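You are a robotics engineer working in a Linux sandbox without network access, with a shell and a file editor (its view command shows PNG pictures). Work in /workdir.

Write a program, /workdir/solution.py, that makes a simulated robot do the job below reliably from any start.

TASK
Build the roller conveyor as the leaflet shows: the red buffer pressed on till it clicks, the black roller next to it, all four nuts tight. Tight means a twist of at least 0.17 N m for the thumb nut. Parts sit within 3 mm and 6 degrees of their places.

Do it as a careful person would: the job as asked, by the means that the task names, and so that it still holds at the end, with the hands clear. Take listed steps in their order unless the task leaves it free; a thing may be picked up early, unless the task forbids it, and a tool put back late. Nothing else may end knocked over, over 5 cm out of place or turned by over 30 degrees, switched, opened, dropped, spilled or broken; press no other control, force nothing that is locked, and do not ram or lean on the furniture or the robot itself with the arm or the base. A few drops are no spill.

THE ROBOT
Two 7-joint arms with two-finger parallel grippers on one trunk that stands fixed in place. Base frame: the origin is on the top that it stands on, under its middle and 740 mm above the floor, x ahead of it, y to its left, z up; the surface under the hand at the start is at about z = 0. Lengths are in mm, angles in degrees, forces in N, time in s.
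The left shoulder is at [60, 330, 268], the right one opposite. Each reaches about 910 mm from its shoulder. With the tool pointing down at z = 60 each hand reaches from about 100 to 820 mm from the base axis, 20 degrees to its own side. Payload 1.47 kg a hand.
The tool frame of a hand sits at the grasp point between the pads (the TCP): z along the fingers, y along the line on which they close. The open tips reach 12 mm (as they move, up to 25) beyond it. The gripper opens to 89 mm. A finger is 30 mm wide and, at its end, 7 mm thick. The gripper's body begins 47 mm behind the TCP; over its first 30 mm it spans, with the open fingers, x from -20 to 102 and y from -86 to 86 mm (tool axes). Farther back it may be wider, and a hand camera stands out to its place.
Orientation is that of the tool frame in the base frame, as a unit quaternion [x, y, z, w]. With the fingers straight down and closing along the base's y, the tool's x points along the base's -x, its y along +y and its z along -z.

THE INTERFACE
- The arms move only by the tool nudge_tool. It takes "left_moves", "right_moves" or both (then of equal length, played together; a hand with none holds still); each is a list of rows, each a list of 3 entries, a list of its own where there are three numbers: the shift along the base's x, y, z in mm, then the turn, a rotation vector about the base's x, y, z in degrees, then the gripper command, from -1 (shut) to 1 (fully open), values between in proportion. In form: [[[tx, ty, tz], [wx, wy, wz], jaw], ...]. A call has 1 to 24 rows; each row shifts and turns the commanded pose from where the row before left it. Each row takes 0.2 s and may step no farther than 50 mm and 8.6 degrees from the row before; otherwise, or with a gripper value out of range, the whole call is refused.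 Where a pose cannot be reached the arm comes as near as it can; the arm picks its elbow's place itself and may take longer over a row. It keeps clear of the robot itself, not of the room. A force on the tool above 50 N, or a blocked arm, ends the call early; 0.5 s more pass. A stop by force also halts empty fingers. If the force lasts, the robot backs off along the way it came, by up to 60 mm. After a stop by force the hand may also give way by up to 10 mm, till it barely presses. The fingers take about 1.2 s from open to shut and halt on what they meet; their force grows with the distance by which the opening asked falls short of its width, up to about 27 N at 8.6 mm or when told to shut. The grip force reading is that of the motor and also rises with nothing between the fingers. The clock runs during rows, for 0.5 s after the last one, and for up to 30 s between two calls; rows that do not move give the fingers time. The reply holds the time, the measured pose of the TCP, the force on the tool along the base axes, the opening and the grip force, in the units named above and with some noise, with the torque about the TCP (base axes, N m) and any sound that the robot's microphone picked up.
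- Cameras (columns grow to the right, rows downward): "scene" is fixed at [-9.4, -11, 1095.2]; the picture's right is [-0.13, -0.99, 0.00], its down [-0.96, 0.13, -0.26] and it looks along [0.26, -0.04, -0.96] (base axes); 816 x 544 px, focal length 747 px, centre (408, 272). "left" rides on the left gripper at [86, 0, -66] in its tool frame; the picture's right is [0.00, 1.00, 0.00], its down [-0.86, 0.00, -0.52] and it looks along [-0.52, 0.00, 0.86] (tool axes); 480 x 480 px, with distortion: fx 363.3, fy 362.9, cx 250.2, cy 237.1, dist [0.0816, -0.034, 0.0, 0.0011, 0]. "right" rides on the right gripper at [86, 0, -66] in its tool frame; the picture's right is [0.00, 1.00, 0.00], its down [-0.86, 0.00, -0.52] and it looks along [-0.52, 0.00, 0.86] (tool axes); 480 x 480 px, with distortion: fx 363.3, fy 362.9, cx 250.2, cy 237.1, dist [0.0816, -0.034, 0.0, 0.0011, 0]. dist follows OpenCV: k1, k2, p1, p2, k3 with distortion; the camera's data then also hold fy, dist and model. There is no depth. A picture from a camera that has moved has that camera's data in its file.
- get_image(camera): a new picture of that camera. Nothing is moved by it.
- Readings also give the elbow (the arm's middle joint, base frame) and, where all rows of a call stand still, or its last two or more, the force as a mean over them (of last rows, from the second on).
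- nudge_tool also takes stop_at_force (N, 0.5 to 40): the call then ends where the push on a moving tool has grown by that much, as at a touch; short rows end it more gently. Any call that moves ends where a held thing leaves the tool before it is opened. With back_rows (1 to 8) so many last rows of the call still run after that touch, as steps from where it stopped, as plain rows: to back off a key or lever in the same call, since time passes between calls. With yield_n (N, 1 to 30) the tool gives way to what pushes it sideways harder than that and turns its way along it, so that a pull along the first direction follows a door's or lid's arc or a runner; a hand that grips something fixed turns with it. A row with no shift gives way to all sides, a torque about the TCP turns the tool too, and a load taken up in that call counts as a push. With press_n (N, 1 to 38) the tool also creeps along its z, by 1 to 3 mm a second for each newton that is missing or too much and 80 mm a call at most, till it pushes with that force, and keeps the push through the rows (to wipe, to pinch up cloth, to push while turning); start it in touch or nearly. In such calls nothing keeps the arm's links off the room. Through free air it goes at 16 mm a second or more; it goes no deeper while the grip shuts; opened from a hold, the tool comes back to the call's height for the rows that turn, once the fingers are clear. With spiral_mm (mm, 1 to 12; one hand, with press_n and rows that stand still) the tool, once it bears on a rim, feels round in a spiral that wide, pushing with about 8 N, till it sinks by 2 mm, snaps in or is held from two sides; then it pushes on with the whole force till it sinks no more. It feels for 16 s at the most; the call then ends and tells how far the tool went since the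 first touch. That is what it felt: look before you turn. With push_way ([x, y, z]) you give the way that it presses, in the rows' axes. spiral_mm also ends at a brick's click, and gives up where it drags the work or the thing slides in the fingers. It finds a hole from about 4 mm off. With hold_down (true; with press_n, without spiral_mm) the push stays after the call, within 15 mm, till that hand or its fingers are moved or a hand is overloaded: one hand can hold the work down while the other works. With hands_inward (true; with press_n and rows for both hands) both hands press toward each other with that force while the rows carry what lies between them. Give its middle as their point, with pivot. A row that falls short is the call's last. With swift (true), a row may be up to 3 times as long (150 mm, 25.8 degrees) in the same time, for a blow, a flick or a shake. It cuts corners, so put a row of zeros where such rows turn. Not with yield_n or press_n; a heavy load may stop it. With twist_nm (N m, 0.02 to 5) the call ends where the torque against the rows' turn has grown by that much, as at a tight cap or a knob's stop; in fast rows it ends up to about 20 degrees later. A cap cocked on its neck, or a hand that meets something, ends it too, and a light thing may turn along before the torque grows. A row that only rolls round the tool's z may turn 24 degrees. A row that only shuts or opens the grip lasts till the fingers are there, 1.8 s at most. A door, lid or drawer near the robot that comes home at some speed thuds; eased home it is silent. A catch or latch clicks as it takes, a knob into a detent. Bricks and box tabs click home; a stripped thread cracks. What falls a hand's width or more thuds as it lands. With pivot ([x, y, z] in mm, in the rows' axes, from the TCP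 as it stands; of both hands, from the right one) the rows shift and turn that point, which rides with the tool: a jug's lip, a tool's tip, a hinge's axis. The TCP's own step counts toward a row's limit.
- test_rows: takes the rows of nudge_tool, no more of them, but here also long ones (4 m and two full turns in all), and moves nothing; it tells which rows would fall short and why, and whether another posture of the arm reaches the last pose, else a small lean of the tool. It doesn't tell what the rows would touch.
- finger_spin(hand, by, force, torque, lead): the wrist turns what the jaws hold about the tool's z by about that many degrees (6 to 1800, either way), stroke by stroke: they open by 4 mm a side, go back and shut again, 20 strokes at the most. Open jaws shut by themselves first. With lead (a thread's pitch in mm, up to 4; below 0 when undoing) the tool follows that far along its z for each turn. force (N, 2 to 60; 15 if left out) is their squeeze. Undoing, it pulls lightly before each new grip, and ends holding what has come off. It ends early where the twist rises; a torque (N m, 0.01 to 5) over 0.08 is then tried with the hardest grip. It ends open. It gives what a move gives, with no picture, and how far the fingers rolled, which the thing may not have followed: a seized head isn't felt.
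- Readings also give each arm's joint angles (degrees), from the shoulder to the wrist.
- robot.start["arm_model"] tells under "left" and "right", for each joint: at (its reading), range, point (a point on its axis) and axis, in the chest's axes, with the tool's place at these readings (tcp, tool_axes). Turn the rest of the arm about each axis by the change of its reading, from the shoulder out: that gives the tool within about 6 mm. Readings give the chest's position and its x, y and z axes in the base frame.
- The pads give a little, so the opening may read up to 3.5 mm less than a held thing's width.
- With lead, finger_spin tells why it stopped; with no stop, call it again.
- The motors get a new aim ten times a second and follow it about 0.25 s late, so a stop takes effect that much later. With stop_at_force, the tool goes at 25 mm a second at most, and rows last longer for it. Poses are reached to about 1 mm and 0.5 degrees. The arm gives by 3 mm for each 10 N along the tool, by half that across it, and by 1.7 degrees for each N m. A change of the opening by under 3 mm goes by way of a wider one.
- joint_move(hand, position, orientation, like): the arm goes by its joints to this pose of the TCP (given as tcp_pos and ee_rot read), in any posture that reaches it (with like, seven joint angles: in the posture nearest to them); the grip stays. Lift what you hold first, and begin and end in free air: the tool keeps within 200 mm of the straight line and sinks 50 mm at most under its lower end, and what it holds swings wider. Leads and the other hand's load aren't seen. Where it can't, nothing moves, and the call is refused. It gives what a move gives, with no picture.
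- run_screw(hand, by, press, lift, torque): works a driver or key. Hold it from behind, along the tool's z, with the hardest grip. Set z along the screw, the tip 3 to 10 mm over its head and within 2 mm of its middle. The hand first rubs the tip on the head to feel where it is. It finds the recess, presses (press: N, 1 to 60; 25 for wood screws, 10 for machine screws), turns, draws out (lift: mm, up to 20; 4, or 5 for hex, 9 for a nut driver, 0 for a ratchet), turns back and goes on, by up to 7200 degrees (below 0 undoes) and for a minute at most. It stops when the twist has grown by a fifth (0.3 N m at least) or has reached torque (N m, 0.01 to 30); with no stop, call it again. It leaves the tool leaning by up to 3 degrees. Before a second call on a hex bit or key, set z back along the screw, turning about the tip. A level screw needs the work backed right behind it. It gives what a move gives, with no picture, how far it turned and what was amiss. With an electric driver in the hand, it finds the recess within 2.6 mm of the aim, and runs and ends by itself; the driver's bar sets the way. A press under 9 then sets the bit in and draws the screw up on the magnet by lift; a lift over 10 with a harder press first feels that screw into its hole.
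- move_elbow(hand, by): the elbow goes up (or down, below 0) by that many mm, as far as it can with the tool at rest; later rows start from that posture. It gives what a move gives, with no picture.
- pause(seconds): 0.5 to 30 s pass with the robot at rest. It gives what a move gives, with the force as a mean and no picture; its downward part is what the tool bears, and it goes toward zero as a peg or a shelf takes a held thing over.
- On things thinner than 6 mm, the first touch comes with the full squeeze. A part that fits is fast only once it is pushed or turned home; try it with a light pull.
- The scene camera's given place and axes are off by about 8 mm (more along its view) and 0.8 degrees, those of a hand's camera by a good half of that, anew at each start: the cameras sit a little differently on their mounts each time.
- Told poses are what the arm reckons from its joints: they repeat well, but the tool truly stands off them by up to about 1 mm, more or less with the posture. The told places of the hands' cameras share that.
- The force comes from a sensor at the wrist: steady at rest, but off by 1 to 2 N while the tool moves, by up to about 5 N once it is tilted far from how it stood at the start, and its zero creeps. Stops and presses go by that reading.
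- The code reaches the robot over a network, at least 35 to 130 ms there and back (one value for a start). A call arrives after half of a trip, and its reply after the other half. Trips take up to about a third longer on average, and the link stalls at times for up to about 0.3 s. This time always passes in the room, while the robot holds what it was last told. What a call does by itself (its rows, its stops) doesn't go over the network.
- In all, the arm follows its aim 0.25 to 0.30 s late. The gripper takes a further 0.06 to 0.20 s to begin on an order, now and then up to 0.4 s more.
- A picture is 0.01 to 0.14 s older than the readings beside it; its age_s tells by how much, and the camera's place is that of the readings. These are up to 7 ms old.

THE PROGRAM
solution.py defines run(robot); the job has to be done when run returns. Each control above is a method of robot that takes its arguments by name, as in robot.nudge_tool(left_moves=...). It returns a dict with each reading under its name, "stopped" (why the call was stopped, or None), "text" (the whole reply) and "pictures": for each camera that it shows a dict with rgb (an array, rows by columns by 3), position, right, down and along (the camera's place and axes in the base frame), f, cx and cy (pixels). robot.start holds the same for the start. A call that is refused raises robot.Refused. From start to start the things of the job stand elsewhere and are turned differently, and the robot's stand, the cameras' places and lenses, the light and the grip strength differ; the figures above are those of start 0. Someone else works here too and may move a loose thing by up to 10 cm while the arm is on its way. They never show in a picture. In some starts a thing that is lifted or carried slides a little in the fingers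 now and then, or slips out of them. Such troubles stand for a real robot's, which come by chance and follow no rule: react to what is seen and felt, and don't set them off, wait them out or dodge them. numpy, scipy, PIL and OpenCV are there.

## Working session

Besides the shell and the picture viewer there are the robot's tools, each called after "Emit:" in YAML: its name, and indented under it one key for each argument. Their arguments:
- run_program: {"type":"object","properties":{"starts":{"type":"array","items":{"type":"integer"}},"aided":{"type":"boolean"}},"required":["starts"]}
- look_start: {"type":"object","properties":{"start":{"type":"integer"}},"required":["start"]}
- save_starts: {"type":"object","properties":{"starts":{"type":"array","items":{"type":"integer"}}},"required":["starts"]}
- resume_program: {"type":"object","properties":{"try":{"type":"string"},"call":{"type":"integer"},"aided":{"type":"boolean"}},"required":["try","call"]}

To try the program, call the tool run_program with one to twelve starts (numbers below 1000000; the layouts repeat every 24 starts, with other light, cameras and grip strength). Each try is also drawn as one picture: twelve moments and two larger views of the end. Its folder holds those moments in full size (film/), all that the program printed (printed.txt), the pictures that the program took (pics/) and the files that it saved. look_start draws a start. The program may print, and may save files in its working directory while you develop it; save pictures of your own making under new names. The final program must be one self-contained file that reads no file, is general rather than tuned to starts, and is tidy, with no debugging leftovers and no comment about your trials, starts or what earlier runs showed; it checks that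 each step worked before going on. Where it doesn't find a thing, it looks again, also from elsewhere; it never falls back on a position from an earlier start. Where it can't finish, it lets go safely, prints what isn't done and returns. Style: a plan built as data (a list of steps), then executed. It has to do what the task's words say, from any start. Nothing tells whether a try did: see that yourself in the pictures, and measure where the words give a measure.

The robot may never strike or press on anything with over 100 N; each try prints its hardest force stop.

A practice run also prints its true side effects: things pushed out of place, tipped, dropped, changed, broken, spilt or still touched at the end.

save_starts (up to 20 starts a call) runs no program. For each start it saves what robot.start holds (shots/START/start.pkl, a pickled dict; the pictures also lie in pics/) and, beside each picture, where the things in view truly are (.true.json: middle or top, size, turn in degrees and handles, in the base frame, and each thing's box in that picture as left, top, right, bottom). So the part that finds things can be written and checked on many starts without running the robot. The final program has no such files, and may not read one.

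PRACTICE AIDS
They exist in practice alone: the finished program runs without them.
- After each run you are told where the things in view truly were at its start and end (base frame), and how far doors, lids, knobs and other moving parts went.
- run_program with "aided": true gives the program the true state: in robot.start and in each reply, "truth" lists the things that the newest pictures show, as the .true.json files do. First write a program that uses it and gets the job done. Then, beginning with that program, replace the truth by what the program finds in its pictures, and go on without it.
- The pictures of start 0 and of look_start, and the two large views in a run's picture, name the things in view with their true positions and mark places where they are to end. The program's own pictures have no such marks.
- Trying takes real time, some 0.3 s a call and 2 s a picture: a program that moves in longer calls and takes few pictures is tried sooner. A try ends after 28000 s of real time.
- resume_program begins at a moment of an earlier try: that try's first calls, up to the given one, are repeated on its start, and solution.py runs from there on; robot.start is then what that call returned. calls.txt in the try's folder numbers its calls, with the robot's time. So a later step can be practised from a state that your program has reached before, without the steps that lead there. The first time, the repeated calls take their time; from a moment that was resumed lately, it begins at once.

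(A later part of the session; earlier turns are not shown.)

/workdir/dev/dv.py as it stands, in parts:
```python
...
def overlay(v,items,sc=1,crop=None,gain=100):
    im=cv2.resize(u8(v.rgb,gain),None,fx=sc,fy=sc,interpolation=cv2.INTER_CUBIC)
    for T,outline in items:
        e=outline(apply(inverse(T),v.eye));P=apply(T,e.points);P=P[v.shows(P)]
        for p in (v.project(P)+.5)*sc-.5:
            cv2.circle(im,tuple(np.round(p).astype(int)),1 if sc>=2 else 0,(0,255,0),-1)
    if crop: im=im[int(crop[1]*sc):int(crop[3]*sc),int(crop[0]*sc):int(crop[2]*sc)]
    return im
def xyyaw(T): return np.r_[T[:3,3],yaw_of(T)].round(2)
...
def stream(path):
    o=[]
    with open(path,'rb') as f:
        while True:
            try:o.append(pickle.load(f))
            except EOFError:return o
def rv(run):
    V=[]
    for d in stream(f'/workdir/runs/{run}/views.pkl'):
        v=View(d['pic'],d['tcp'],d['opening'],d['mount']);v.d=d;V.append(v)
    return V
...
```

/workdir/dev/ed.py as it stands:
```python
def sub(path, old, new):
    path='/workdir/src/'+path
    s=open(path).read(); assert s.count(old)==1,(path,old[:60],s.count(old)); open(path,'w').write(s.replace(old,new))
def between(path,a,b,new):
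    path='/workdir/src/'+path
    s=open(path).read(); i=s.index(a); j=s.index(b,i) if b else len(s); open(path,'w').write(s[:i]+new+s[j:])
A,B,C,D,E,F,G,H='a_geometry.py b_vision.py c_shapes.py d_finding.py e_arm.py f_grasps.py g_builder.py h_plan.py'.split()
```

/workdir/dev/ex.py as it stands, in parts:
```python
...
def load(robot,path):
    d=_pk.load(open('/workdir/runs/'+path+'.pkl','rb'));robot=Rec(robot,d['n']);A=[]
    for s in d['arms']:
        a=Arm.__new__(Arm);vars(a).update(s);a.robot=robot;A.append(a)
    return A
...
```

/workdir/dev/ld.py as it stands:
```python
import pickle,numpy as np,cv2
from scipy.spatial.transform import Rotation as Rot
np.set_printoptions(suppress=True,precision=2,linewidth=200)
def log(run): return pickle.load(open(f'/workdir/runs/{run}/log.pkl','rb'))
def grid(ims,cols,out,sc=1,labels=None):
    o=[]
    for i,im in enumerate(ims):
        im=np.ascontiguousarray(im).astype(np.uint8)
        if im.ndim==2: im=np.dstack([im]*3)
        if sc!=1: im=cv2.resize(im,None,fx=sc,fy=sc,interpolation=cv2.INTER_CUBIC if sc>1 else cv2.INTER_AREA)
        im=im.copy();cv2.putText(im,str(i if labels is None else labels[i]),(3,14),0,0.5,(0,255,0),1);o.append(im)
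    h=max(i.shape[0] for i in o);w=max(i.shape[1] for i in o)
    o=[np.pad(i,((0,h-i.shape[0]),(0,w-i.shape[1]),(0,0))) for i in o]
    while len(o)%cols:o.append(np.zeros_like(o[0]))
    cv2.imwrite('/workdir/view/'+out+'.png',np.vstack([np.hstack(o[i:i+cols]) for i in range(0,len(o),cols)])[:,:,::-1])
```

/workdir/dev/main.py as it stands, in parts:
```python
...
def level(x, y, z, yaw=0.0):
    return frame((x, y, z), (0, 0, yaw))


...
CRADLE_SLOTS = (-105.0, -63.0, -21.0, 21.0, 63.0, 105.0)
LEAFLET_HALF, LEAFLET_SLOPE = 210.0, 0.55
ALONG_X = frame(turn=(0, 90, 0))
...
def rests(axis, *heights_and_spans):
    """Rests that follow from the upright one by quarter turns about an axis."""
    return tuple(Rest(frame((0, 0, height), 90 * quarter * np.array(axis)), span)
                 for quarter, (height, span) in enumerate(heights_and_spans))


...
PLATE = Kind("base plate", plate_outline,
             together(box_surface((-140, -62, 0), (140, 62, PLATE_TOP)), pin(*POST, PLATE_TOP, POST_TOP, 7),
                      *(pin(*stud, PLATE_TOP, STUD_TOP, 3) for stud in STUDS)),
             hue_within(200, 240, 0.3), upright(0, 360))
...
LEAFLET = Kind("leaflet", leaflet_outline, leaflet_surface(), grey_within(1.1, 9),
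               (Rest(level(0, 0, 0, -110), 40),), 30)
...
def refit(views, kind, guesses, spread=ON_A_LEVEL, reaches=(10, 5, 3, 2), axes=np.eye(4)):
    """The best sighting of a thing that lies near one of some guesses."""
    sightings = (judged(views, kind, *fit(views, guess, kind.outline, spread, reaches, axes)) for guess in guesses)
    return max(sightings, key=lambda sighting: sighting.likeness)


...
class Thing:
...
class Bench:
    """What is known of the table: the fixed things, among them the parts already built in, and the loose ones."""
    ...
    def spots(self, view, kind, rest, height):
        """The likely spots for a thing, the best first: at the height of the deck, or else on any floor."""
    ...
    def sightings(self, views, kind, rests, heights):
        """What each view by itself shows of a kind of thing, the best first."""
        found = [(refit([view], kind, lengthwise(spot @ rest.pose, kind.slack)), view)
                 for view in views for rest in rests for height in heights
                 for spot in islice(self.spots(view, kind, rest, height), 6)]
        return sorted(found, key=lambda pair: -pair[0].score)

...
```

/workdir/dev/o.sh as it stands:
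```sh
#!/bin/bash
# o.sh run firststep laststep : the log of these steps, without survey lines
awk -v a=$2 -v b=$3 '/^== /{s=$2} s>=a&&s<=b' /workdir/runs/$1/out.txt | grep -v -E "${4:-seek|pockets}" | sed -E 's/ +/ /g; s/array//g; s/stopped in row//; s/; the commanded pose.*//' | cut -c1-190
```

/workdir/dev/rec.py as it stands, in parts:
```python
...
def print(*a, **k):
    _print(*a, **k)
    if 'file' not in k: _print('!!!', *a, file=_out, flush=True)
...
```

```bash
cd /workdir && dev/o.sh 017_start34 19 19 'seek|pockets' | cut -c1-170 | head -30; echo; dev/o.sh 017_start37 11 13 'seek|pockets' | cut -c1-170 | head -50; echo; dev/o.sh 017_start44 8 8 'pockets' | cut -c1-200 | head -40; for s in 26 31 34 37 42 44; do grep -c "left the tool" runs/017_start$s/out.txt; done
```

```text
== 19 guide bar 1 of 2 call 280 clock 475.5 wall 690
 grasp ('guide bar', ([436.62, 195.2 , 30.5 , 92.33]), 0.0)
 v61 refit guide bar [434.17 235.28 7. 92.4 ] d [-0.8 0.1] [0.94 0.98 0.97]
 hold [435.1 195.5 30.9 92.43] 15.9 [-0.1 0.2 0.2]
 v62 held [-39.82 0. 23.84] -> [-39.32 0.04 23.84] [-0. -0.1 0.01] [0.13 0.5 0.58] 15.9
!!! guide bar 1 of 2: the guide bar sits askew in the fingers
 grasp ('guide bar', ([420.57, 18.47, 30.5 , 89.98]), 0.0)
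 v66 refit guide bar [420.2 57.85 7. 90.03] d [-0.4 -0.6] [0.91 0.95 0.97]
 hold [419.9 17.8 31. 90.16] 15.9 [ 0. -0.1 0.2]
 HEARD thud
 STOP 306  11 (left hand): the held thing left the tool
!!! guide bar 1 of 2: the left arm was stopped ( 11 (left hand): the held thing left the tool
 grasp None
!!! guide bar 1 of 2: the fingers can't get at the guide bar
 grasp None
!!! guide bar 1 of 2: the fingers can't get at the guide bar
!!! Not done: guide bar 1 of 2; guide bar 2 of 2; thumb nut 1 on its stud; thumb nut 1 tight; thumb nut 2 on its stud; thumb nut 2 tight; thumb nut 3 on its stud; thumb n
END clock 571.4 wall 808

== 11 steel roller 2 of 5 call 174 clock 316.9 wall 468
 grasp ('steel roller', ([ 268.44, -178.29, 35. , 164.37]), 0.0)
 v38 refit steel roller [ 268.44 -177.13 18. 164.45] d [-0. 1.2] [0.57 0.88 1. ]
 hold [ 268.3 -177.7 33.8 164.37] 19.2 [ 0. 0.3 -0.1]
 STOP 181  1 (right hand): the held thing left the tool
!!! steel roller 2 of 5: the right arm was stopped ( 1 (right hand): the held thing left the tool
 grasp ('steel roller', ([ 268.19, -178.5 , 35. , 164.36]), 0.0)
 v42 refit steel roller [ 268.41 -177.07 18. 164.65] d [0.2 1.4] [0.65 0.86 1. ]
 hold [ 268.6 -176.8 35.6 164.71] 19.2 [-0.5 -2. 1.6]
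 v43 held [-0.12 0. 17.6 ] -> [-0.24 0.32 17.6 ] [0. 0.05 0.08] [0.64 0.84 1. ] 19.2
 lower True off [0.49 0.35 0.2 ] -0.05 F [ 0. -0.4 0.3] goal [ 302.31 99.65 71.6 -179.84]
 v44 refit steel roller [ 302.4 99.58 54. -179.9 ] d [0.4 0.3] [0.59 0.89 1. ]
== 12 steel roller 3 of 5 call 204 clock 372.7 wall 547
 grasp None
 way out [40. 0. 0.]
 grasp None
 grasp ('black roller', ([ 245.55, -259.39, 35. , 164.36]), 0.0)
 v45 refit black roller [ 245.7 -258.38 18. 164.4 ] d [0.2 1. ] [0.69 0.86 1. ]
 hold [ 246.3 -258.4 35.1 164.13] 19.2 [-0.1 -0.2 0.1]
 v46 refit roller cradle [ 246.38 -277.85 0. 73.44] d [1.2 1.6] [0.51 0.77 1. ]
!!! steel roller 3 of 5: the roller cradle didn't slide as it should
 grasp ('steel roller', ([ 240.36, -299.16, 35. , 163.44]), 0.0)
 v50 refit steel roller [ 239.65 -298.48 18. 163.39] d [-0.7 0.7] [0.56 0.84 1. ]
 hold [ 239.5 -298.7 34.7 163.45] 19.2 [-0.1 0. 0.1]
 v51 held [ 0.12 0. 16.7 ] -> [ 0.4 0.28 16.7 ] [-0. 0.26 0.03] [0.64 0.83 1. ] 19.2
 lower True off [0.52 0.19 0.4 ] -0.11 F [-0.3 -0.1 0.3] goal [ 301.78 63.61 70.7 -179.89]
 v52 refit steel roller [ 302.31 63.81 54. -179.83] d [0.2 0.5] [0.6 0.9 1. ]
== 13 steel roller 4 of 5 call 239 clock 434.5 wall 631
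 grasp None
 way out [30. 0. 0.]
 grasp ('black roller', ([ 252.33, -258.91, 35. , 163.44]), 0.0)
 v53 refit black roller [ 251.25 -258.22 18. 164.02] d [-1.1 0.7] [0.8 0.86 1. ]
 hold [ 251.3 -258.2 35. 163.79] 19.2 [-0.1 0.6 0.2]
 v54 refit roller cradle [ 271.54 -277.85 0. 72.83] d [-4.7 1.6] [0.41 0.82 1. ]
 grasp ('steel roller', ([ 240.55, -378.18, 35. , 162.83]), 0.0)
 v55 refit steel roller [ 240.01 -377.92 18. 163.04] d [-0.5 0.3] [0.2 0.79 1. ]
!!! steel roller 4 of 5: the steel roller isn't where it was
 grasp ('steel roller', ([ 240.37, -378.68, 35. , 162.86]), 0.0)
 v59 refit steel roller [ 240.06 -378.1 18. 163.05] d [-0.3 0.6] [0.17 0.8 1. ]
!!! steel roller 4 of 5: the steel roller isn't where it was
 grasp ('steel roller', ([ 240.08, -378.91, 35. , 162.85]), 0.0)
 v63 refit steel roller [ 239.8 -377.88 18. 162.97] d [-0.3 1. ] [0.2 0.81 1. ]
!!! steel roller 4 of 5: the steel roller isn't where it was
 grasp ('steel roller', ([ 240.22, -378.83, 35. , 162.86]), 0.0)
 v67 refit steel roller [ 240.36 -378.07 18. 163.11] d [0.1 0.8] [0.29 0.82 1. ]
 hold [ 240.5 -377.6 35.7 163.21] 19.2 [ 0.4 -0.1 0.4]
 v68 held [ 0.11 0. 17.7 ] -> [-0.74 0.28 17.7 ] [ 0. -0.37 0.05] [0.2 0.82 1. ] 19.2
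 lower True off [ 0.32 -0.31 0.6 ] -0.02 F [ 0. -0.1 1. ] goal [ 302.78 27.61 71.7 -179.87]
 v69 refit steel roller [301.03 27.3 54. 180. ] d [-1.1 -0. ] [0.65 0.88 1. ]

== 8 side rail 1 of 2 call 102 clock 192.4 wall 278
 grasp ('side rail', ([447.76, -51.22, 29. , -90.6 ]), 0.0)
 v28 refit side rail [445.01 -91.22 11. 90.15] d [-2.3 -0. ] [0. 0.74 0.92]
!!! side rail 1 of 2: the side rail isn't where it was
 seek leaflet [29, 30, 31] [[500.2, 232.4, 0.0, -89.9]] missing 0
 seek peg board [29, 30, 31] [[240.4, 334.1, 0.0, 3.1]] missing 0
 seek roller cradle [29, 30, 31] [[214.9, -268.4, 0.0, 78.8]] missing 0
 seek side rail [29, 30, 31] [[481.9, -150.7, 11.0, 89.7], [397.7, -117.9, 11.0, 83.9]] missing 0
 seek guide bar [29, 30, 31] [[472.5, 224.5, 7.0, 86.5], [403.9, 247.7, 7.0, 91.2]] missing 0
 grasp ('side rail', ([ 482.09, -110.67, 29. , -90.3 ]), 0.0)
 v32 refit side rail [ 482.77 -150.43 11. 89.65] d [0.9 0.2] [0.86 0.93 0.95]
!!! side rail 1 of 2: the right arm was stopped ( 10 (right hand): the force on the tool changed by as much as was asked
 seek leaflet [33, 34, 35] [[500.2, 232.4, 0.0, -89.9]] missing 0
 seek peg board [33, 34, 35] [[240.6, 334.0, 0.0, 3.1]] missing 0
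 seek roller cradle [33, 34, 35] [[215.4, -266.3, 0.0, 78.8]] missing 0
 seek side rail [33, 34, 35] [[397.8, -117.9, 11.0, 83.9], [481.9, -150.6, 11.0, 89.7]] missing 0
 seek guide bar [33, 34, 35] [[472.7, 224.3, 7.0, 86.5], [404.1, 247.6, 7.0, 91.2]] missing 0
 grasp ('side rail', ([ 482.11, -110.65, 29. , -90.29]), 0.0)
 v36 refit side rail [ 482.95 -150.27 11. 89.67] d [1. 0.4] [0.98 0.89 0.95]
!!! side rail 1 of 2: the right arm was stopped ( 11 (right hand): the force on the tool changed by as much as was asked
 STOP 137  6 (right hand): the arm was blocked (arm near the robot's body)
!!! side rail 1 of 2: the right arm was stopped ( 6 (right hand): the arm was blocked (arm near the robot's body)
!!! Not done: side rail 1 of 2; side rail 2 of 2; steel roller 1 of 5; steel roller 2 of 5; steel roller 3 of 5; steel roller 4 of 5; steel roller 5 of 5; roller cradle back in its place; bl
END clock 288.3 wall 403
0
0
2
2
0
0
```

```bash
cd /workdir && cat src/[a-e]*.py > dev/main.py && cd dev && cat > t7.py <<'EOF'
from dv import *
ims=[]
for s,i in ((31,13),(44,13)):
    V=rv(f'017_start{s}')
    for v in V[i:i+3]:
        ims.append(overlay(v,[(level(504,45,0,-90),LEAFLET.outline)],1))
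grid(ims,3,'a',0.8)
EOF
python3 t7.py; grep -h -A6 '"leaflet"\|leaflet' ../shots/7/pics/000_scene.true.json | head -30
```

```text
(no output)
```

View /workdir/view/a.png

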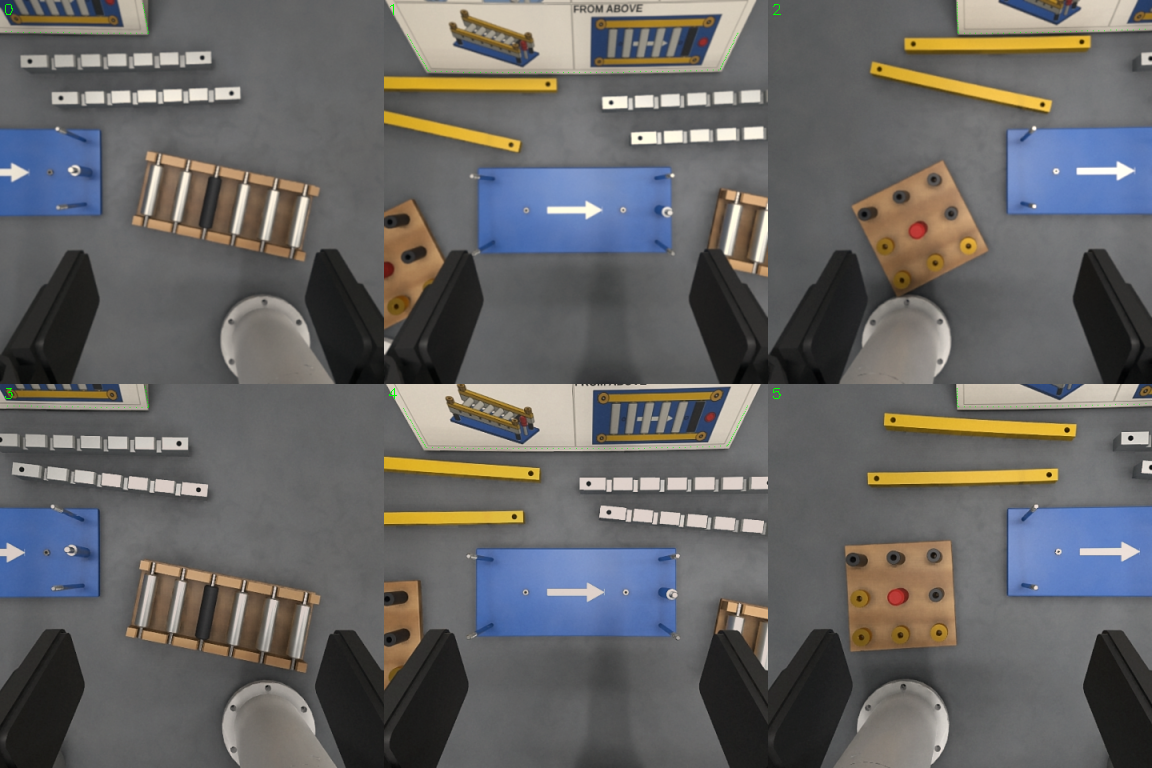

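```bash
cd /workdir/dev && cat > t7.py <<'EOF'
from dv import *
import time
for s,i in ((31,13),(42,13),(26,16),(34,13),(44,13),(37,13)):
    V=rv(f'017_start{s}');b=Bench();b.fixed.append(Thing(PLATE,level(302,45,0,-90)));t=time.time()
    W=V[i:i+3]
    print(s,[[xyyaw(p).round()[[0,1,3]].tolist() for p in list(b.spots(v,LEAFLET,LEAFLET.rests[0],0))[:3]] for v in W])
    S=b.sightings(W,LEAFLET,LEAFLET.rests,(0,))
    for x,v in S[:4]:
        r=refit(W,LEAFLET,[x.pose])
        print('   ',W.index(v),xyyaw(x.pose).round(1)[[0,1,3]].tolist(),np.round(x[1:],2),'joint',xyyaw(r.pose).round(1)[[0,1,3]].tolist(),np.round(r[1:],2))
    print('  true',[np.round(refit([v],LEAFLET,[level(503,45,0,-90)])[1:],2).tolist() for v in W],round(time.time()-t,1))
EOF
python3 t7.py | cut -c1-250
```

```text
31 [[[408.0, -230.0, 22.0], [404.0, -90.0, 22.0], [460.0, -188.0, 22.0]], [[502.0, 67.0, 20.0], [506.0, 36.0, 18.0], [509.0, 109.0, 24.0]], [[502.0, 47.0, 18.0], [502.0, 222.0, 22.0], [502.0, 166.0, 22.0]]]
    1 [501.8, 231.5, -90.0] [0.79 0.74 0.36] joint [501.9, 231.4, -90.0] [0.3  0.6  0.21]
    1 [501.8, 42.7, -90.0] [0.52 0.68 0.58] joint [502.0, 45.2, -90.0] [0.43 0.65 0.28]
    1 [501.8, 42.7, -90.0] [0.52 0.68 0.58] joint [502.0, 45.2, -90.0] [0.43 0.65 0.28]
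    1 [507.2, 112.5, -87.3] [0.46 0.63 0.49] joint [505.6, 114.0, -88.0] [0.38 0.59 0.25]
  true [[0.92, 0.46, 0.12], [0.52, 0.68, 0.58], [0.92, 0.72, 0.16]] 5.2
42 [[[411.0, -10.0, 22.0], [506.0, 46.0, 20.0], [418.0, -188.0, 22.0]], [[502.0, 67.0, 20.0], [579.0, 0.0, 22.0], [502.0, 36.0, 20.0]], [[502.0, 48.0, 20.0], [502.0, 156.0, 20.0], [502.0, 142.0, 20.0]]]
    1 [501.8, 42.9, -90.0] [0.5  0.68 0.6 ] joint [502.0, 45.8, -90.0] [0.46 0.64 0.3 ]
    1 [501.8, 42.9, -90.0] [0.5  0.68 0.6 ] joint [502.0, 45.8, -90.0] [0.46 0.64 0.3 ]
    1 [506.8, 113.1, -87.5] [0.43 0.63 0.5 ] joint [504.6, 114.6, -88.1] [0.36 0.58 0.26]
    1 [506.0, 134.0, -87.3] [0.42 0.64 0.47] joint [503.7, 135.9, -88.4] [0.33 0.58 0.26]
  true [[0.92, 0.46, 0.12], [0.5, 0.68, 0.6], [0.92, 0.71, 0.18]] 4.6
26 [[[386.0, -70.0, 20.0], [386.0, -210.0, 20.0], [386.0, -160.0, 20.0]], [[502.0, 67.0, 20.0], [502.0, 36.0, 20.0], [509.0, 106.0, 24.0]], [[502.0, 47.0, 20.0], [502.0, 163.0, 20.0], [502.0, 184.0, 20.0]]]
    1 [500.7, 232.1, -90.0] [0.8  0.72 0.29] joint [500.8, 232.1, -90.0] [0.52 0.62 0.15]
    1 [500.9, 43.4, -90.0] [0.5  0.6  0.47] joint [500.9, 45.9, -90.0] [0.31 0.6  0.21]
    1 [500.9, 47.7, -90.0] [0.5  0.61 0.47] joint [500.9, 45.9, -90.0] [0.31 0.6  0.21]
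    1 [505.6, 134.3, -87.2] [0.49 0.59 0.36] joint [505.3, 134.2, -87.1] [0.38 0.57 0.17]
  true [[0.87, 0.48, 0.07], [0.5, 0.6, 0.47], [0.87, 0.81, 0.09]] 4.3
34 [[[348.0, -234.0, 5.0], [383.0, -98.0, 5.0], [380.0, -112.0, 5.0]], [[502.0, 67.0, 20.0], [502.0, 36.0, 18.0], [509.0, 109.0, 24.0]], [[502.0, 48.0, 20.0], [502.0, 188.0, 20.0], [502.0, 132.0, 20.0]]]
    1 [501.4, 232.1, -90.0] [0.8  0.7  0.31] joint [501.5, 232.1, -90.0] [0.43 0.6  0.16]
    1 [501.2, 43.3, -90.1] [0.5  0.61 0.5 ] joint [501.3, 45.2, -90.1] [0.35 0.6  0.23]
    1 [501.2, 43.3, -90.1] [0.5  0.61 0.5 ] joint [501.3, 45.2, -90.1] [0.35 0.6  0.23]
    1 [506.1, 134.0, -87.3] [0.52 0.58 0.39] joint [506.2, 134.1, -87.4] [0.43 0.55 0.18]
  true [[0.89, 0.45, 0.09], [0.5, 0.61, 0.5], [0.88, 0.77, 0.1]] 4.6
44 [[[404.0, -42.0, 13.0], [386.0, -182.0, 15.0], [450.0, -14.0, 18.0]], [[502.0, 67.0, 20.0], [502.0, 39.0, 20.0], [502.0, 50.0, 20.0]], [[502.0, 49.0, 20.0], [502.0, 165.0, 20.0], [502.0, 186.0, 20.0]]]
    1 [500.2, 232.4, -89.9] [0.79 0.7  0.31] joint [500.4, 232.4, -89.9] [0.38 0.61 0.16]
    1 [500.5, 43.4, -89.9] [0.52 0.62 0.5 ] joint [500.6, 45.7, -89.9] [0.34 0.62 0.23]
    1 [500.5, 43.4, -89.9] [0.52 0.62 0.5 ] joint [500.6, 45.7, -89.9] [0.34 0.62 0.23]
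    1 [500.5, 43.4, -89.9] [0.52 0.62 0.5 ] joint [500.6, 45.7, -89.9] [0.34 0.62 0.23]
  true [[0.88, 0.46, 0.08], [0.52, 0.62, 0.5], [0.88, 0.78, 0.11]] 6.1
37 [[[404.0, -10.0, 16.0], [470.0, -42.0, 22.0], [474.0, -182.0, 22.0]], [[509.0, 81.0, 20.0], [509.0, 50.0, 20.0], [397.0, -70.0, 16.0]], [[509.0, 64.0, 20.0], [509.0, 124.0, 20.0], [509.0, 138.0, 20.0]]]
    1 [507.6, 57.9, -89.9] [0.5  0.64 0.54] joint [507.8, 60.6, -90.0] [0.4  0.62 0.26]
    1 [507.6, 57.9, -89.9] [0.5  0.64 0.54] joint [507.8, 60.6, -90.0] [0.4  0.62 0.26]
    1 [512.8, 128.3, -87.2] [0.45 0.61 0.43] joint [511.8, 128.9, -87.5] [0.3  0.57 0.22]
    1 [511.9, 149.3, -87.1] [0.46 0.62 0.41] joint [511.3, 149.5, -87.2] [0.31 0.56 0.21]
  true [[0.29, 0.44, 0.1], [0.43, 0.61, 0.54], [0.71, 0.72, 0.14]] 7.5
```

```bash
cd /workdir/dev && cat > t7.py <<'EOF'
from dv import *
import main
R=[]
Ws=[rv(f'017_start{s}')[i:i+3] for s,i in ((31,13),(42,13),(26,16),(34,13))]
for half in (208,209,210,211,212):
  row=[]
  for slope in (.40,.43,.46,.49,.52,.55,.58):
    main.LEAFLET_HALF,main.LEAFLET_SLOPE=half,slope
    row.append(np.mean([refit(W,LEAFLET,[level(502,45.3,0,-90)]).quality for W in Ws]))
  print(half,np.round(row,2))
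EOF
python3 t7.py | cut -c1-250
```

```text
208 [0.31 0.44 0.44 0.44 0.4  0.25 0.19]
209 [0.51 0.47 0.43 0.44 0.37 0.2  0.2 ]
210 [0.77 0.79 0.74 0.64 0.52 0.39 0.37]
211 [0.74 0.78 0.87 0.88 0.81 0.64 0.51]
212 [0.48 0.52 0.53 0.63 0.65 0.67 0.62]
```

```bash
cd /workdir/dev && python3 - <<'EOF'
from ed import *
sub(C,'LEAFLET_HALF, LEAFLET_SLOPE = 210.0, 0.55','LEAFLET_HALF, LEAFLET_SLOPE = 210.8, 0.47')
EOF
cat ../src/[a-e]*.py > main.py; cat > t7.py <<'EOF'
from dv import *
import time
for s,i in ((31,13),(42,13),(26,16),(34,13),(44,13),(37,13)):
    V=rv(f'017_start{s}');b=Bench();b.fixed.append(Thing(PLATE,level(302,45,0,-90)));t=time.time()
    W=V[i:i+3]
    S=b.sightings(W,LEAFLET,LEAFLET.rests,(0,))
    print(s,[(W.index(v),xyyaw(x.pose).round(1)[[0,1,3]].tolist(),round(x.score,2)) for x,v in S[:5]])
EOF
python3 t7.py | cut -c1-250; cd ..; python3 - <<'EOF'
import json,glob
for s in range(24):
    for t in json.load(open(f'/workdir/shots/{s}/pics/000_scene.true.json'))['things']:
        if 'leaf' in t['name'] : print(s,t['centre'],t.get('size'),t['yaw'])
print({t['name'] for s in range(24) for c in ('scene','left','right') for t in json.load(open(f'/workdir/shots/{s}/pics/000_{c}.true.json'))['things']})
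EOF
```

```text
31 [(1, [501.8, 44.8, -90.0], np.float64(0.36)), (1, [501.8, 44.9, -90.0], np.float64(0.36)), (1, [501.8, 232.3, -90.0], np.float64(0.21)), (1, [506.4, 135.0, -87.3], np.float64(0.13)), (2, [502.2, 44.5, -90.0], np.float64(0.11))]
42 [(1, [501.8, 45.0, -90.0], np.float64(0.36)), (1, [501.8, 45.0, -90.0], np.float64(0.36)), (1, [507.0, 105.3, -87.5], np.float64(0.15)), (1, [411.3, -79.0, -87.5], np.float64(0.13)), (2, [501.9, 44.7, -90.0], np.float64(0.12))]
26 [(1, [500.8, 45.4, -90.0], np.float64(0.27)), (1, [500.8, 45.4, -90.0], np.float64(0.27)), (1, [500.7, 257.4, -90.0], np.float64(0.16)), (1, [505.5, 135.5, -87.1], np.float64(0.12)), (1, [505.3, 135.5, -87.1], np.float64(0.11))]
34 [(1, [501.2, 45.3, -90.1], np.float64(0.3)), (1, [501.2, 45.3, -90.1], np.float64(0.3)), (1, [501.5, 233.0, -90.1], np.float64(0.18)), (1, [506.0, 135.4, -87.3], np.float64(0.12)), (1, [505.0, 156.1, -87.2], np.float64(0.12))]
44 [(1, [500.5, 45.3, -89.9], np.float64(0.3)), (1, [500.5, 45.3, -89.9], np.float64(0.3)), (1, [500.2, 233.2, -89.9], np.float64(0.18)), (1, [500.5, 34.6, -89.9], np.float64(0.13)), (1, [503.8, 114.4, -86.5], np.float64(0.11))]
37 [(1, [507.5, 60.1, -89.9], np.float64(0.29)), (1, [507.5, 60.1, -89.9], np.float64(0.29)), (1, [512.6, 129.8, -87.2], np.float64(0.13)), (1, [511.9, 150.4, -86.9], np.float64(0.12)), (2, [508.4, 59.6, -89.9], np.float64(0.1))]
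{'brake roller', 'guide bar', 'steel roller', 'side rail', 'thumb nut', 'leg sleeve'}
```

```bash
cd /workdir/dev; grep -h -A4 "grasp ('guide\|grasp ('side" ../runs/016_start*/out.txt ../runs/017_start*/out.txt | grep "held" | cut -c1-140 | sort -k4 | awk '{print}' | sed -E 's/ +/ /g' | head -40; python3 - <<'EOF'
from dv import *
import pickle
d=pickle.load(open('/workdir/shots/0/start.pkl','rb'))
m=d['arm_model']['left']
for j in m['joints']: print(j)
print({k:v for k,v in m.items() if k!='joints'})
for s in (37,31,44):
    C=stream(f'/workdir/runs/017_start{s}/calls.pkl')
    for side in ('left','right'):
        J=np.array([r[f'{side}_joint angles'] for n,k,r in C if f'{side}_joint angles' in r])
        print(s,side,J.min(0).round(),J.max(0).round(),'last',J[-1].round())
C=stream(f'/workdir/runs/017_start37/calls.pkl')
for n,k,r in C:
    if n=='finger_spin': print(k,{a:b for a,b in r.items() if not a.startswith('right') and a!='text'}); print(r['text'][:600]);break
for n,k,r in C:
    if n=='nudge_tool' and k.get('stop_at_force')==25: print(r['n'],len(k.get('right_moves',k.get('left_moves'))),r['stopped'],r['right_contact_force'],r['left_contact_force'],r['right_tcp_pos'])
EOF
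```

```text
 v85 held [-39.8 0. 23.28] -> [-39.8 0.01 23.28] [-0. -0.38 0.1 ] [0.4 0.84 0.6 ] 16.0
 v29 held [-40.2 -0. 17.54] -> [-40.48 -0.31 17.54] [0. 0.01 0.09] [0.9 0.86 0.57] 16.1
 v32 held [-39.5 -0. 17.61] -> [-39.21 0.35 17.61] [ 0. 0.57 -0.12] [0.72 0.86 0.61] 16.0
 v29 held [-39.8 -0. 17.71] -> [-39.98 0.34 17.71] [ 0. -0.03 0.02] [0.58 0.85 0.53] 16.0
 v74 held [-39.76 0. 23.4 ] -> [-39.92 0.21 23.4 ] [-0. 0.14 -0.17] [0.65 0.73 0.63] 16.0
 v62 held [-39.82 0. 23.84] -> [-39.32 0.04 23.84] [-0. -0.1 0.01] [0.13 0.5 0.58] 15.9
 v63 held [-39.41 0. 24.08] -> [-39.8 0.02 24.08] [-0. -0.18 0.03] [0.47 0.78 0.65] 16.1
 v82 held [-40.31 0. 24.29] -> [-40.61 -0.01 24.29] [ 0. -0.31 0.14] [0.53 0.73 0.6 ] 16.0
 v32 held [-40.13 -0. 16.89] -> [-40.3 0.21 16.89] [-0. -0.27 0.09] [0.6 0.86 0.54] 16.0
 v29 held [-39.61 -0. 16.99] -> [-39.33 0.45 16.99] [-0. 0.37 -0.1 ] [0.62 0.86 0.59] 16.0
 v32 held [-40.09 -0. 17.3 ] -> [-40.28 -0.1 17.3 ] [ 0. -0.07 -0.07] [0.56 0.88 0.51] 15.9
 v29 held [-39.75 -0. 17.34] -> [-39.59 0.33 16.66] [ 0. 0.07 -0.03] [0.76 0.84 0.55] 16.0
 v32 held [-40.28 -0. 17.42] -> [-40.07 -0.31 17.42] [-0. 0.33 0.1 ] [0.88 0.88 0.57] 16.1
 v32 held [-39.39 -0. 17.56] -> [-39.89 0.19 17.56] [-0. -0.04 0.03] [0.39 0.88 0.45] 16.0
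 v35 held [-24.67 -0. 17.57] -> [-24.68 0.13 17.57] [0. 0.15 0. ] [0.74 0.84 0.46] 16.0
 v44 held [-40.28 -0. 18.5 ] -> [-40.46 0.06 18.5 ] [-0. 0.1 0.05] [0.83 0.86 0.61] 16.0
 v29 held [-39.86 -0. 18.81] -> [-40.17 -0.07 18.81] [ 0. 0.05 -0.1 ] [0.54 0.86 0.52] 15.9
 STOP 306 stopped in row 11 (left hand): the held thing left the tool; the commanded pose is now the measured oneTraceback (most recent call last):
  File "<stdin>", line 5, in <module>
KeyError: 'joints'
```

```bash
cd /workdir/dev && python3 - <<'EOF'
from dv import *
import pickle
d=pickle.load(open('/workdir/shots/0/start.pkl','rb'))
m=d['arm_model']['left']
print(str(m)[:1100])
for s in (37,31,44):
    C=stream(f'/workdir/runs/017_start{s}/calls.pkl')
    for side in ('left','right'):
        J=np.array([r[f'{side}_joint angles'] for n,k,r in C if f'{side}_joint angles' in r])
        print(s,side,J.min(0).round(),J.max(0).round(),'last',J[-1].round())
C=stream(f'/workdir/runs/017_start37/calls.pkl')
for n,k,r in C:
    if n=='finger_spin': print(k,{a:b for a,b in r.items() if not a.startswith('right') and a!='text'}); print(r['text'][:300]);break
for n,k,r in C:
    if n=='nudge_tool' and k.get('stop_at_force')==25: print(r['n'],len(k.get('right_moves',k.get('left_moves'))),r['stopped'],r['right_contact_force'],r['left_contact_force'],r['right_tcp_pos'])
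# weights
prev=None
for n,k,r in C:
    if n=='get_image' or 'left_opening' not in r: continue
    for side in ('left','right'):
        if f'{side}_moves' in k and abs(r[f'{side}_opening']-16)<.5 and r[f'{side}_tcp_pos'][2]>100: print(side,r[f'{side}_contact_force'],r[f'{side}_moment'])
EOF
```

```text
{'at': [60.31, -24.78, -21.77, 115.56, -9.02, 87.77, -139.16], 'range': [[-175.0, 175.0], [-116.0, 118.0], [-175.0, 175.0], [-3.0, 181.0], [-175.0, 175.0], [-95.0, 178.0], [-175.0, 175.0]], 'point': [[60.0, 330.0, 0.0], [60.0, 330.0, 0.0], [-0.8, 436.7, 266.1], [38.0, 407.9, 286.5], [307.5, 191.7, 349.1], [307.5, 191.7, 349.1], [365.1, 142.3, 251.9]], 'axis': [[0.0, 0.0, -1.0], [0.8687, 0.4954, 0.0], [0.2077, -0.3641, -0.9079], [0.6399, 0.7526, -0.1555], [-0.7571, 0.6521, 0.0406], [0.6526, 0.7577, 0.0012], [0.0005, -0.002, 1.0]], 'slides': [False, False, False, False, False, False, False], 'tcp': [365.0, 142.6, 102.2], 'tool_axes': [[-1.0, -0.0018, 0.0005], [-0.0018, 1.0, 0.002], [-0.0005, 0.002, -1.0]]}
37 left [  13. -110. -159.   81.  -85.   30. -138.] [176. 102.  42. 180.  55. 134. 176.] last [ 31. -72. -47. 135. -45. 103. -30.]
37 right [  -2. -103.  -92.   81.  -85.   25. -112.] [170.  29.  58. 181.  30. 138. 146.] last [ 49. -88. -44. 133. -54. 121. -17.]
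31 left [   6. -104. -107.   73.  -73.   25. -151.] [120.  23.  46. 181.  26. 125. 143.] last [ 53. -92. -42. 132. -55. 125. -15.]
31 right [  -3. -103.  -99.   83.  -89.   30. -113.] [170.  27.  15. 180.  22. 138. 145.] last [ 36. -76. -47. 135. -48. 107. -26.]
44 left [  13.  -86.  -82.  119.  -74.   31. -139.] [107.  29.  42. 180.  32. 118. 142.] last [ 46. -86. -45. 133. -53. 117. -20.]
44 right [ -41. -102.  -85.   81.  -81.   36. -112.] [144.  28.  96. 161.  48. 137. 146.] last [ 18. -58. -45. 136. -36.  92. -41.]
{'hand': 'left', 'by': 360, 'lead': 1.0, 'torque': 0.25} {'stopped': 'the twist at the wrist rose to the torque asked for', 'clock': 813.9, 'left_tcp_pos': [348.8, 162.8, 103.8], 'left_ee_rot': [0.995, -0.1, -0.001, 0.0], 'left_contact_force': [0.3, 0.3, 0.8], 'left_mean force': [0.42, 0.21, 0.58], 'left_moment': [-0.03, 0.04, 0.0], 'left_opening': 36.4, 'left_finger_force': 0.0, 'left_joint angles': [102.8, -44.8, -73.2, 150.4, -51.9, 58.9, 57.7], 'left_elbow': [152.0, 510.0, 486.8], 'chest position': [0.1, 0.2, 268.1], 'chest axes': [[1.0, 0.0, 0.0], [0.0, 1.0, 0.0], [0.0, 0.0, 1.0]], 'fingers rolled': 31.0, 'strokes': 2, 'wall': 43.02474927902222, 'n': 435}
clock: 813.9
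left_tcp_pos: [348.8, 162.8, 103.8]
left_ee_rot: [0.995, -0.1, -0.001, 0.0]
left_contact_force: [0.3, 0.3, 0.8]
left_mean force: [0.42, 0.21, 0.58]
left_moment: [-0.03, 0.04, 0.0]
left_opening: 36.4
left_finger_force: 0.0
left_joint angles: [102.8, -44.8, -73.2, 150.4, -51.9, 58.9, 57.7
210 10 stopped in row 4 (right hand): the force on the tool changed by as much as was asked; the commanded pose now lies on the row's line, as far along as the tool got [1.1, 2.1, 0.0] [0.0, -0.2, 0.3] [251.6, -258.2, 35.1]
245 9 None [-1.9, -0.5, 0.5] [-0.1, -0.1, 0.4] [281.2, -258.6, 35.2]
318 10 None [2.6, 0.8, 0.5] [0.3, -0.3, 0.3] [244.2, -258.2, 35.6]
516 12 None [-0.2, 0.1, 0.1] [-1.7, -0.5, 1.0] [249.3, -560.5, 279.4]
618 12 None [-0.4, 0.0, 0.0] [2.1, 0.6, 0.6] [249.3, -560.5, 279.4]
right [0.1, -0.1, -2.2] [0.1, 0.01, -0.01]
right [0.0, 0.1, -2.3] [0.07, 0.0, 0.0]
right [-0.2, -0.2, -2.4] [0.11, -0.02, 0.0]
right [0.0, -0.2, -2.2] [0.11, 0.0, -0.01]
right [-0.1, 0.0, -2.2] [0.09, -0.01, 0.0]
right [0.2, -0.2, -2.4] [0.1, 0.02, 0.0]
right [-0.1, -0.3, -2.3] [0.12, -0.01, 0.0]
right [0.1, 0.1, -2.1] [0.06, 0.01, 0.0]
right [0.0, -0.1, -2.4] [0.09, 0.0, -0.01]
right [-0.1, -0.9, -2.1] [0.01, -0.01, -0.01]
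right [0.0, -0.6, -2.4] [0.08, 0.02, -0.03]
right [-0.2, -0.8, -2.1] [0.11, -0.01, -0.02]
right [0.0, -0.3, -2.3] [0.12, -0.01, -0.01]
right [0.0, -0.1, -2.2] [0.09, 0.0, -0.01]
right [-0.1, -0.3, -2.3] [0.13, -0.02, 0.0]
left [0.5, -0.1, 0.1] [0.01, 0.06, 0.01]
left [0.3, -0.4, -0.4] [0.05, 0.03, 0.01]
left [0.2, -0.3, -0.4] [0.03, 0.03, 0.01]
left [0.2, -0.1, -0.1] [0.01, 0.03, 0.01]
left [0.6, -0.5, -0.2] [0.06, 0.09, 0.01]
left [0.3, -0.3, -0.4] [0.03, 0.04, 0.01]
left [0.1, -0.1, -0.1] [0.01, 0.01, 0.01]
left [0.6, -0.1, -0.1] [0.01, 0.08, 0.01]
left [0.6, -0.3, -0.1] [0.04, 0.08, 0.01]
left [0.1, -0.2, -0.1] [0.03, 0.02, 0.01]
```

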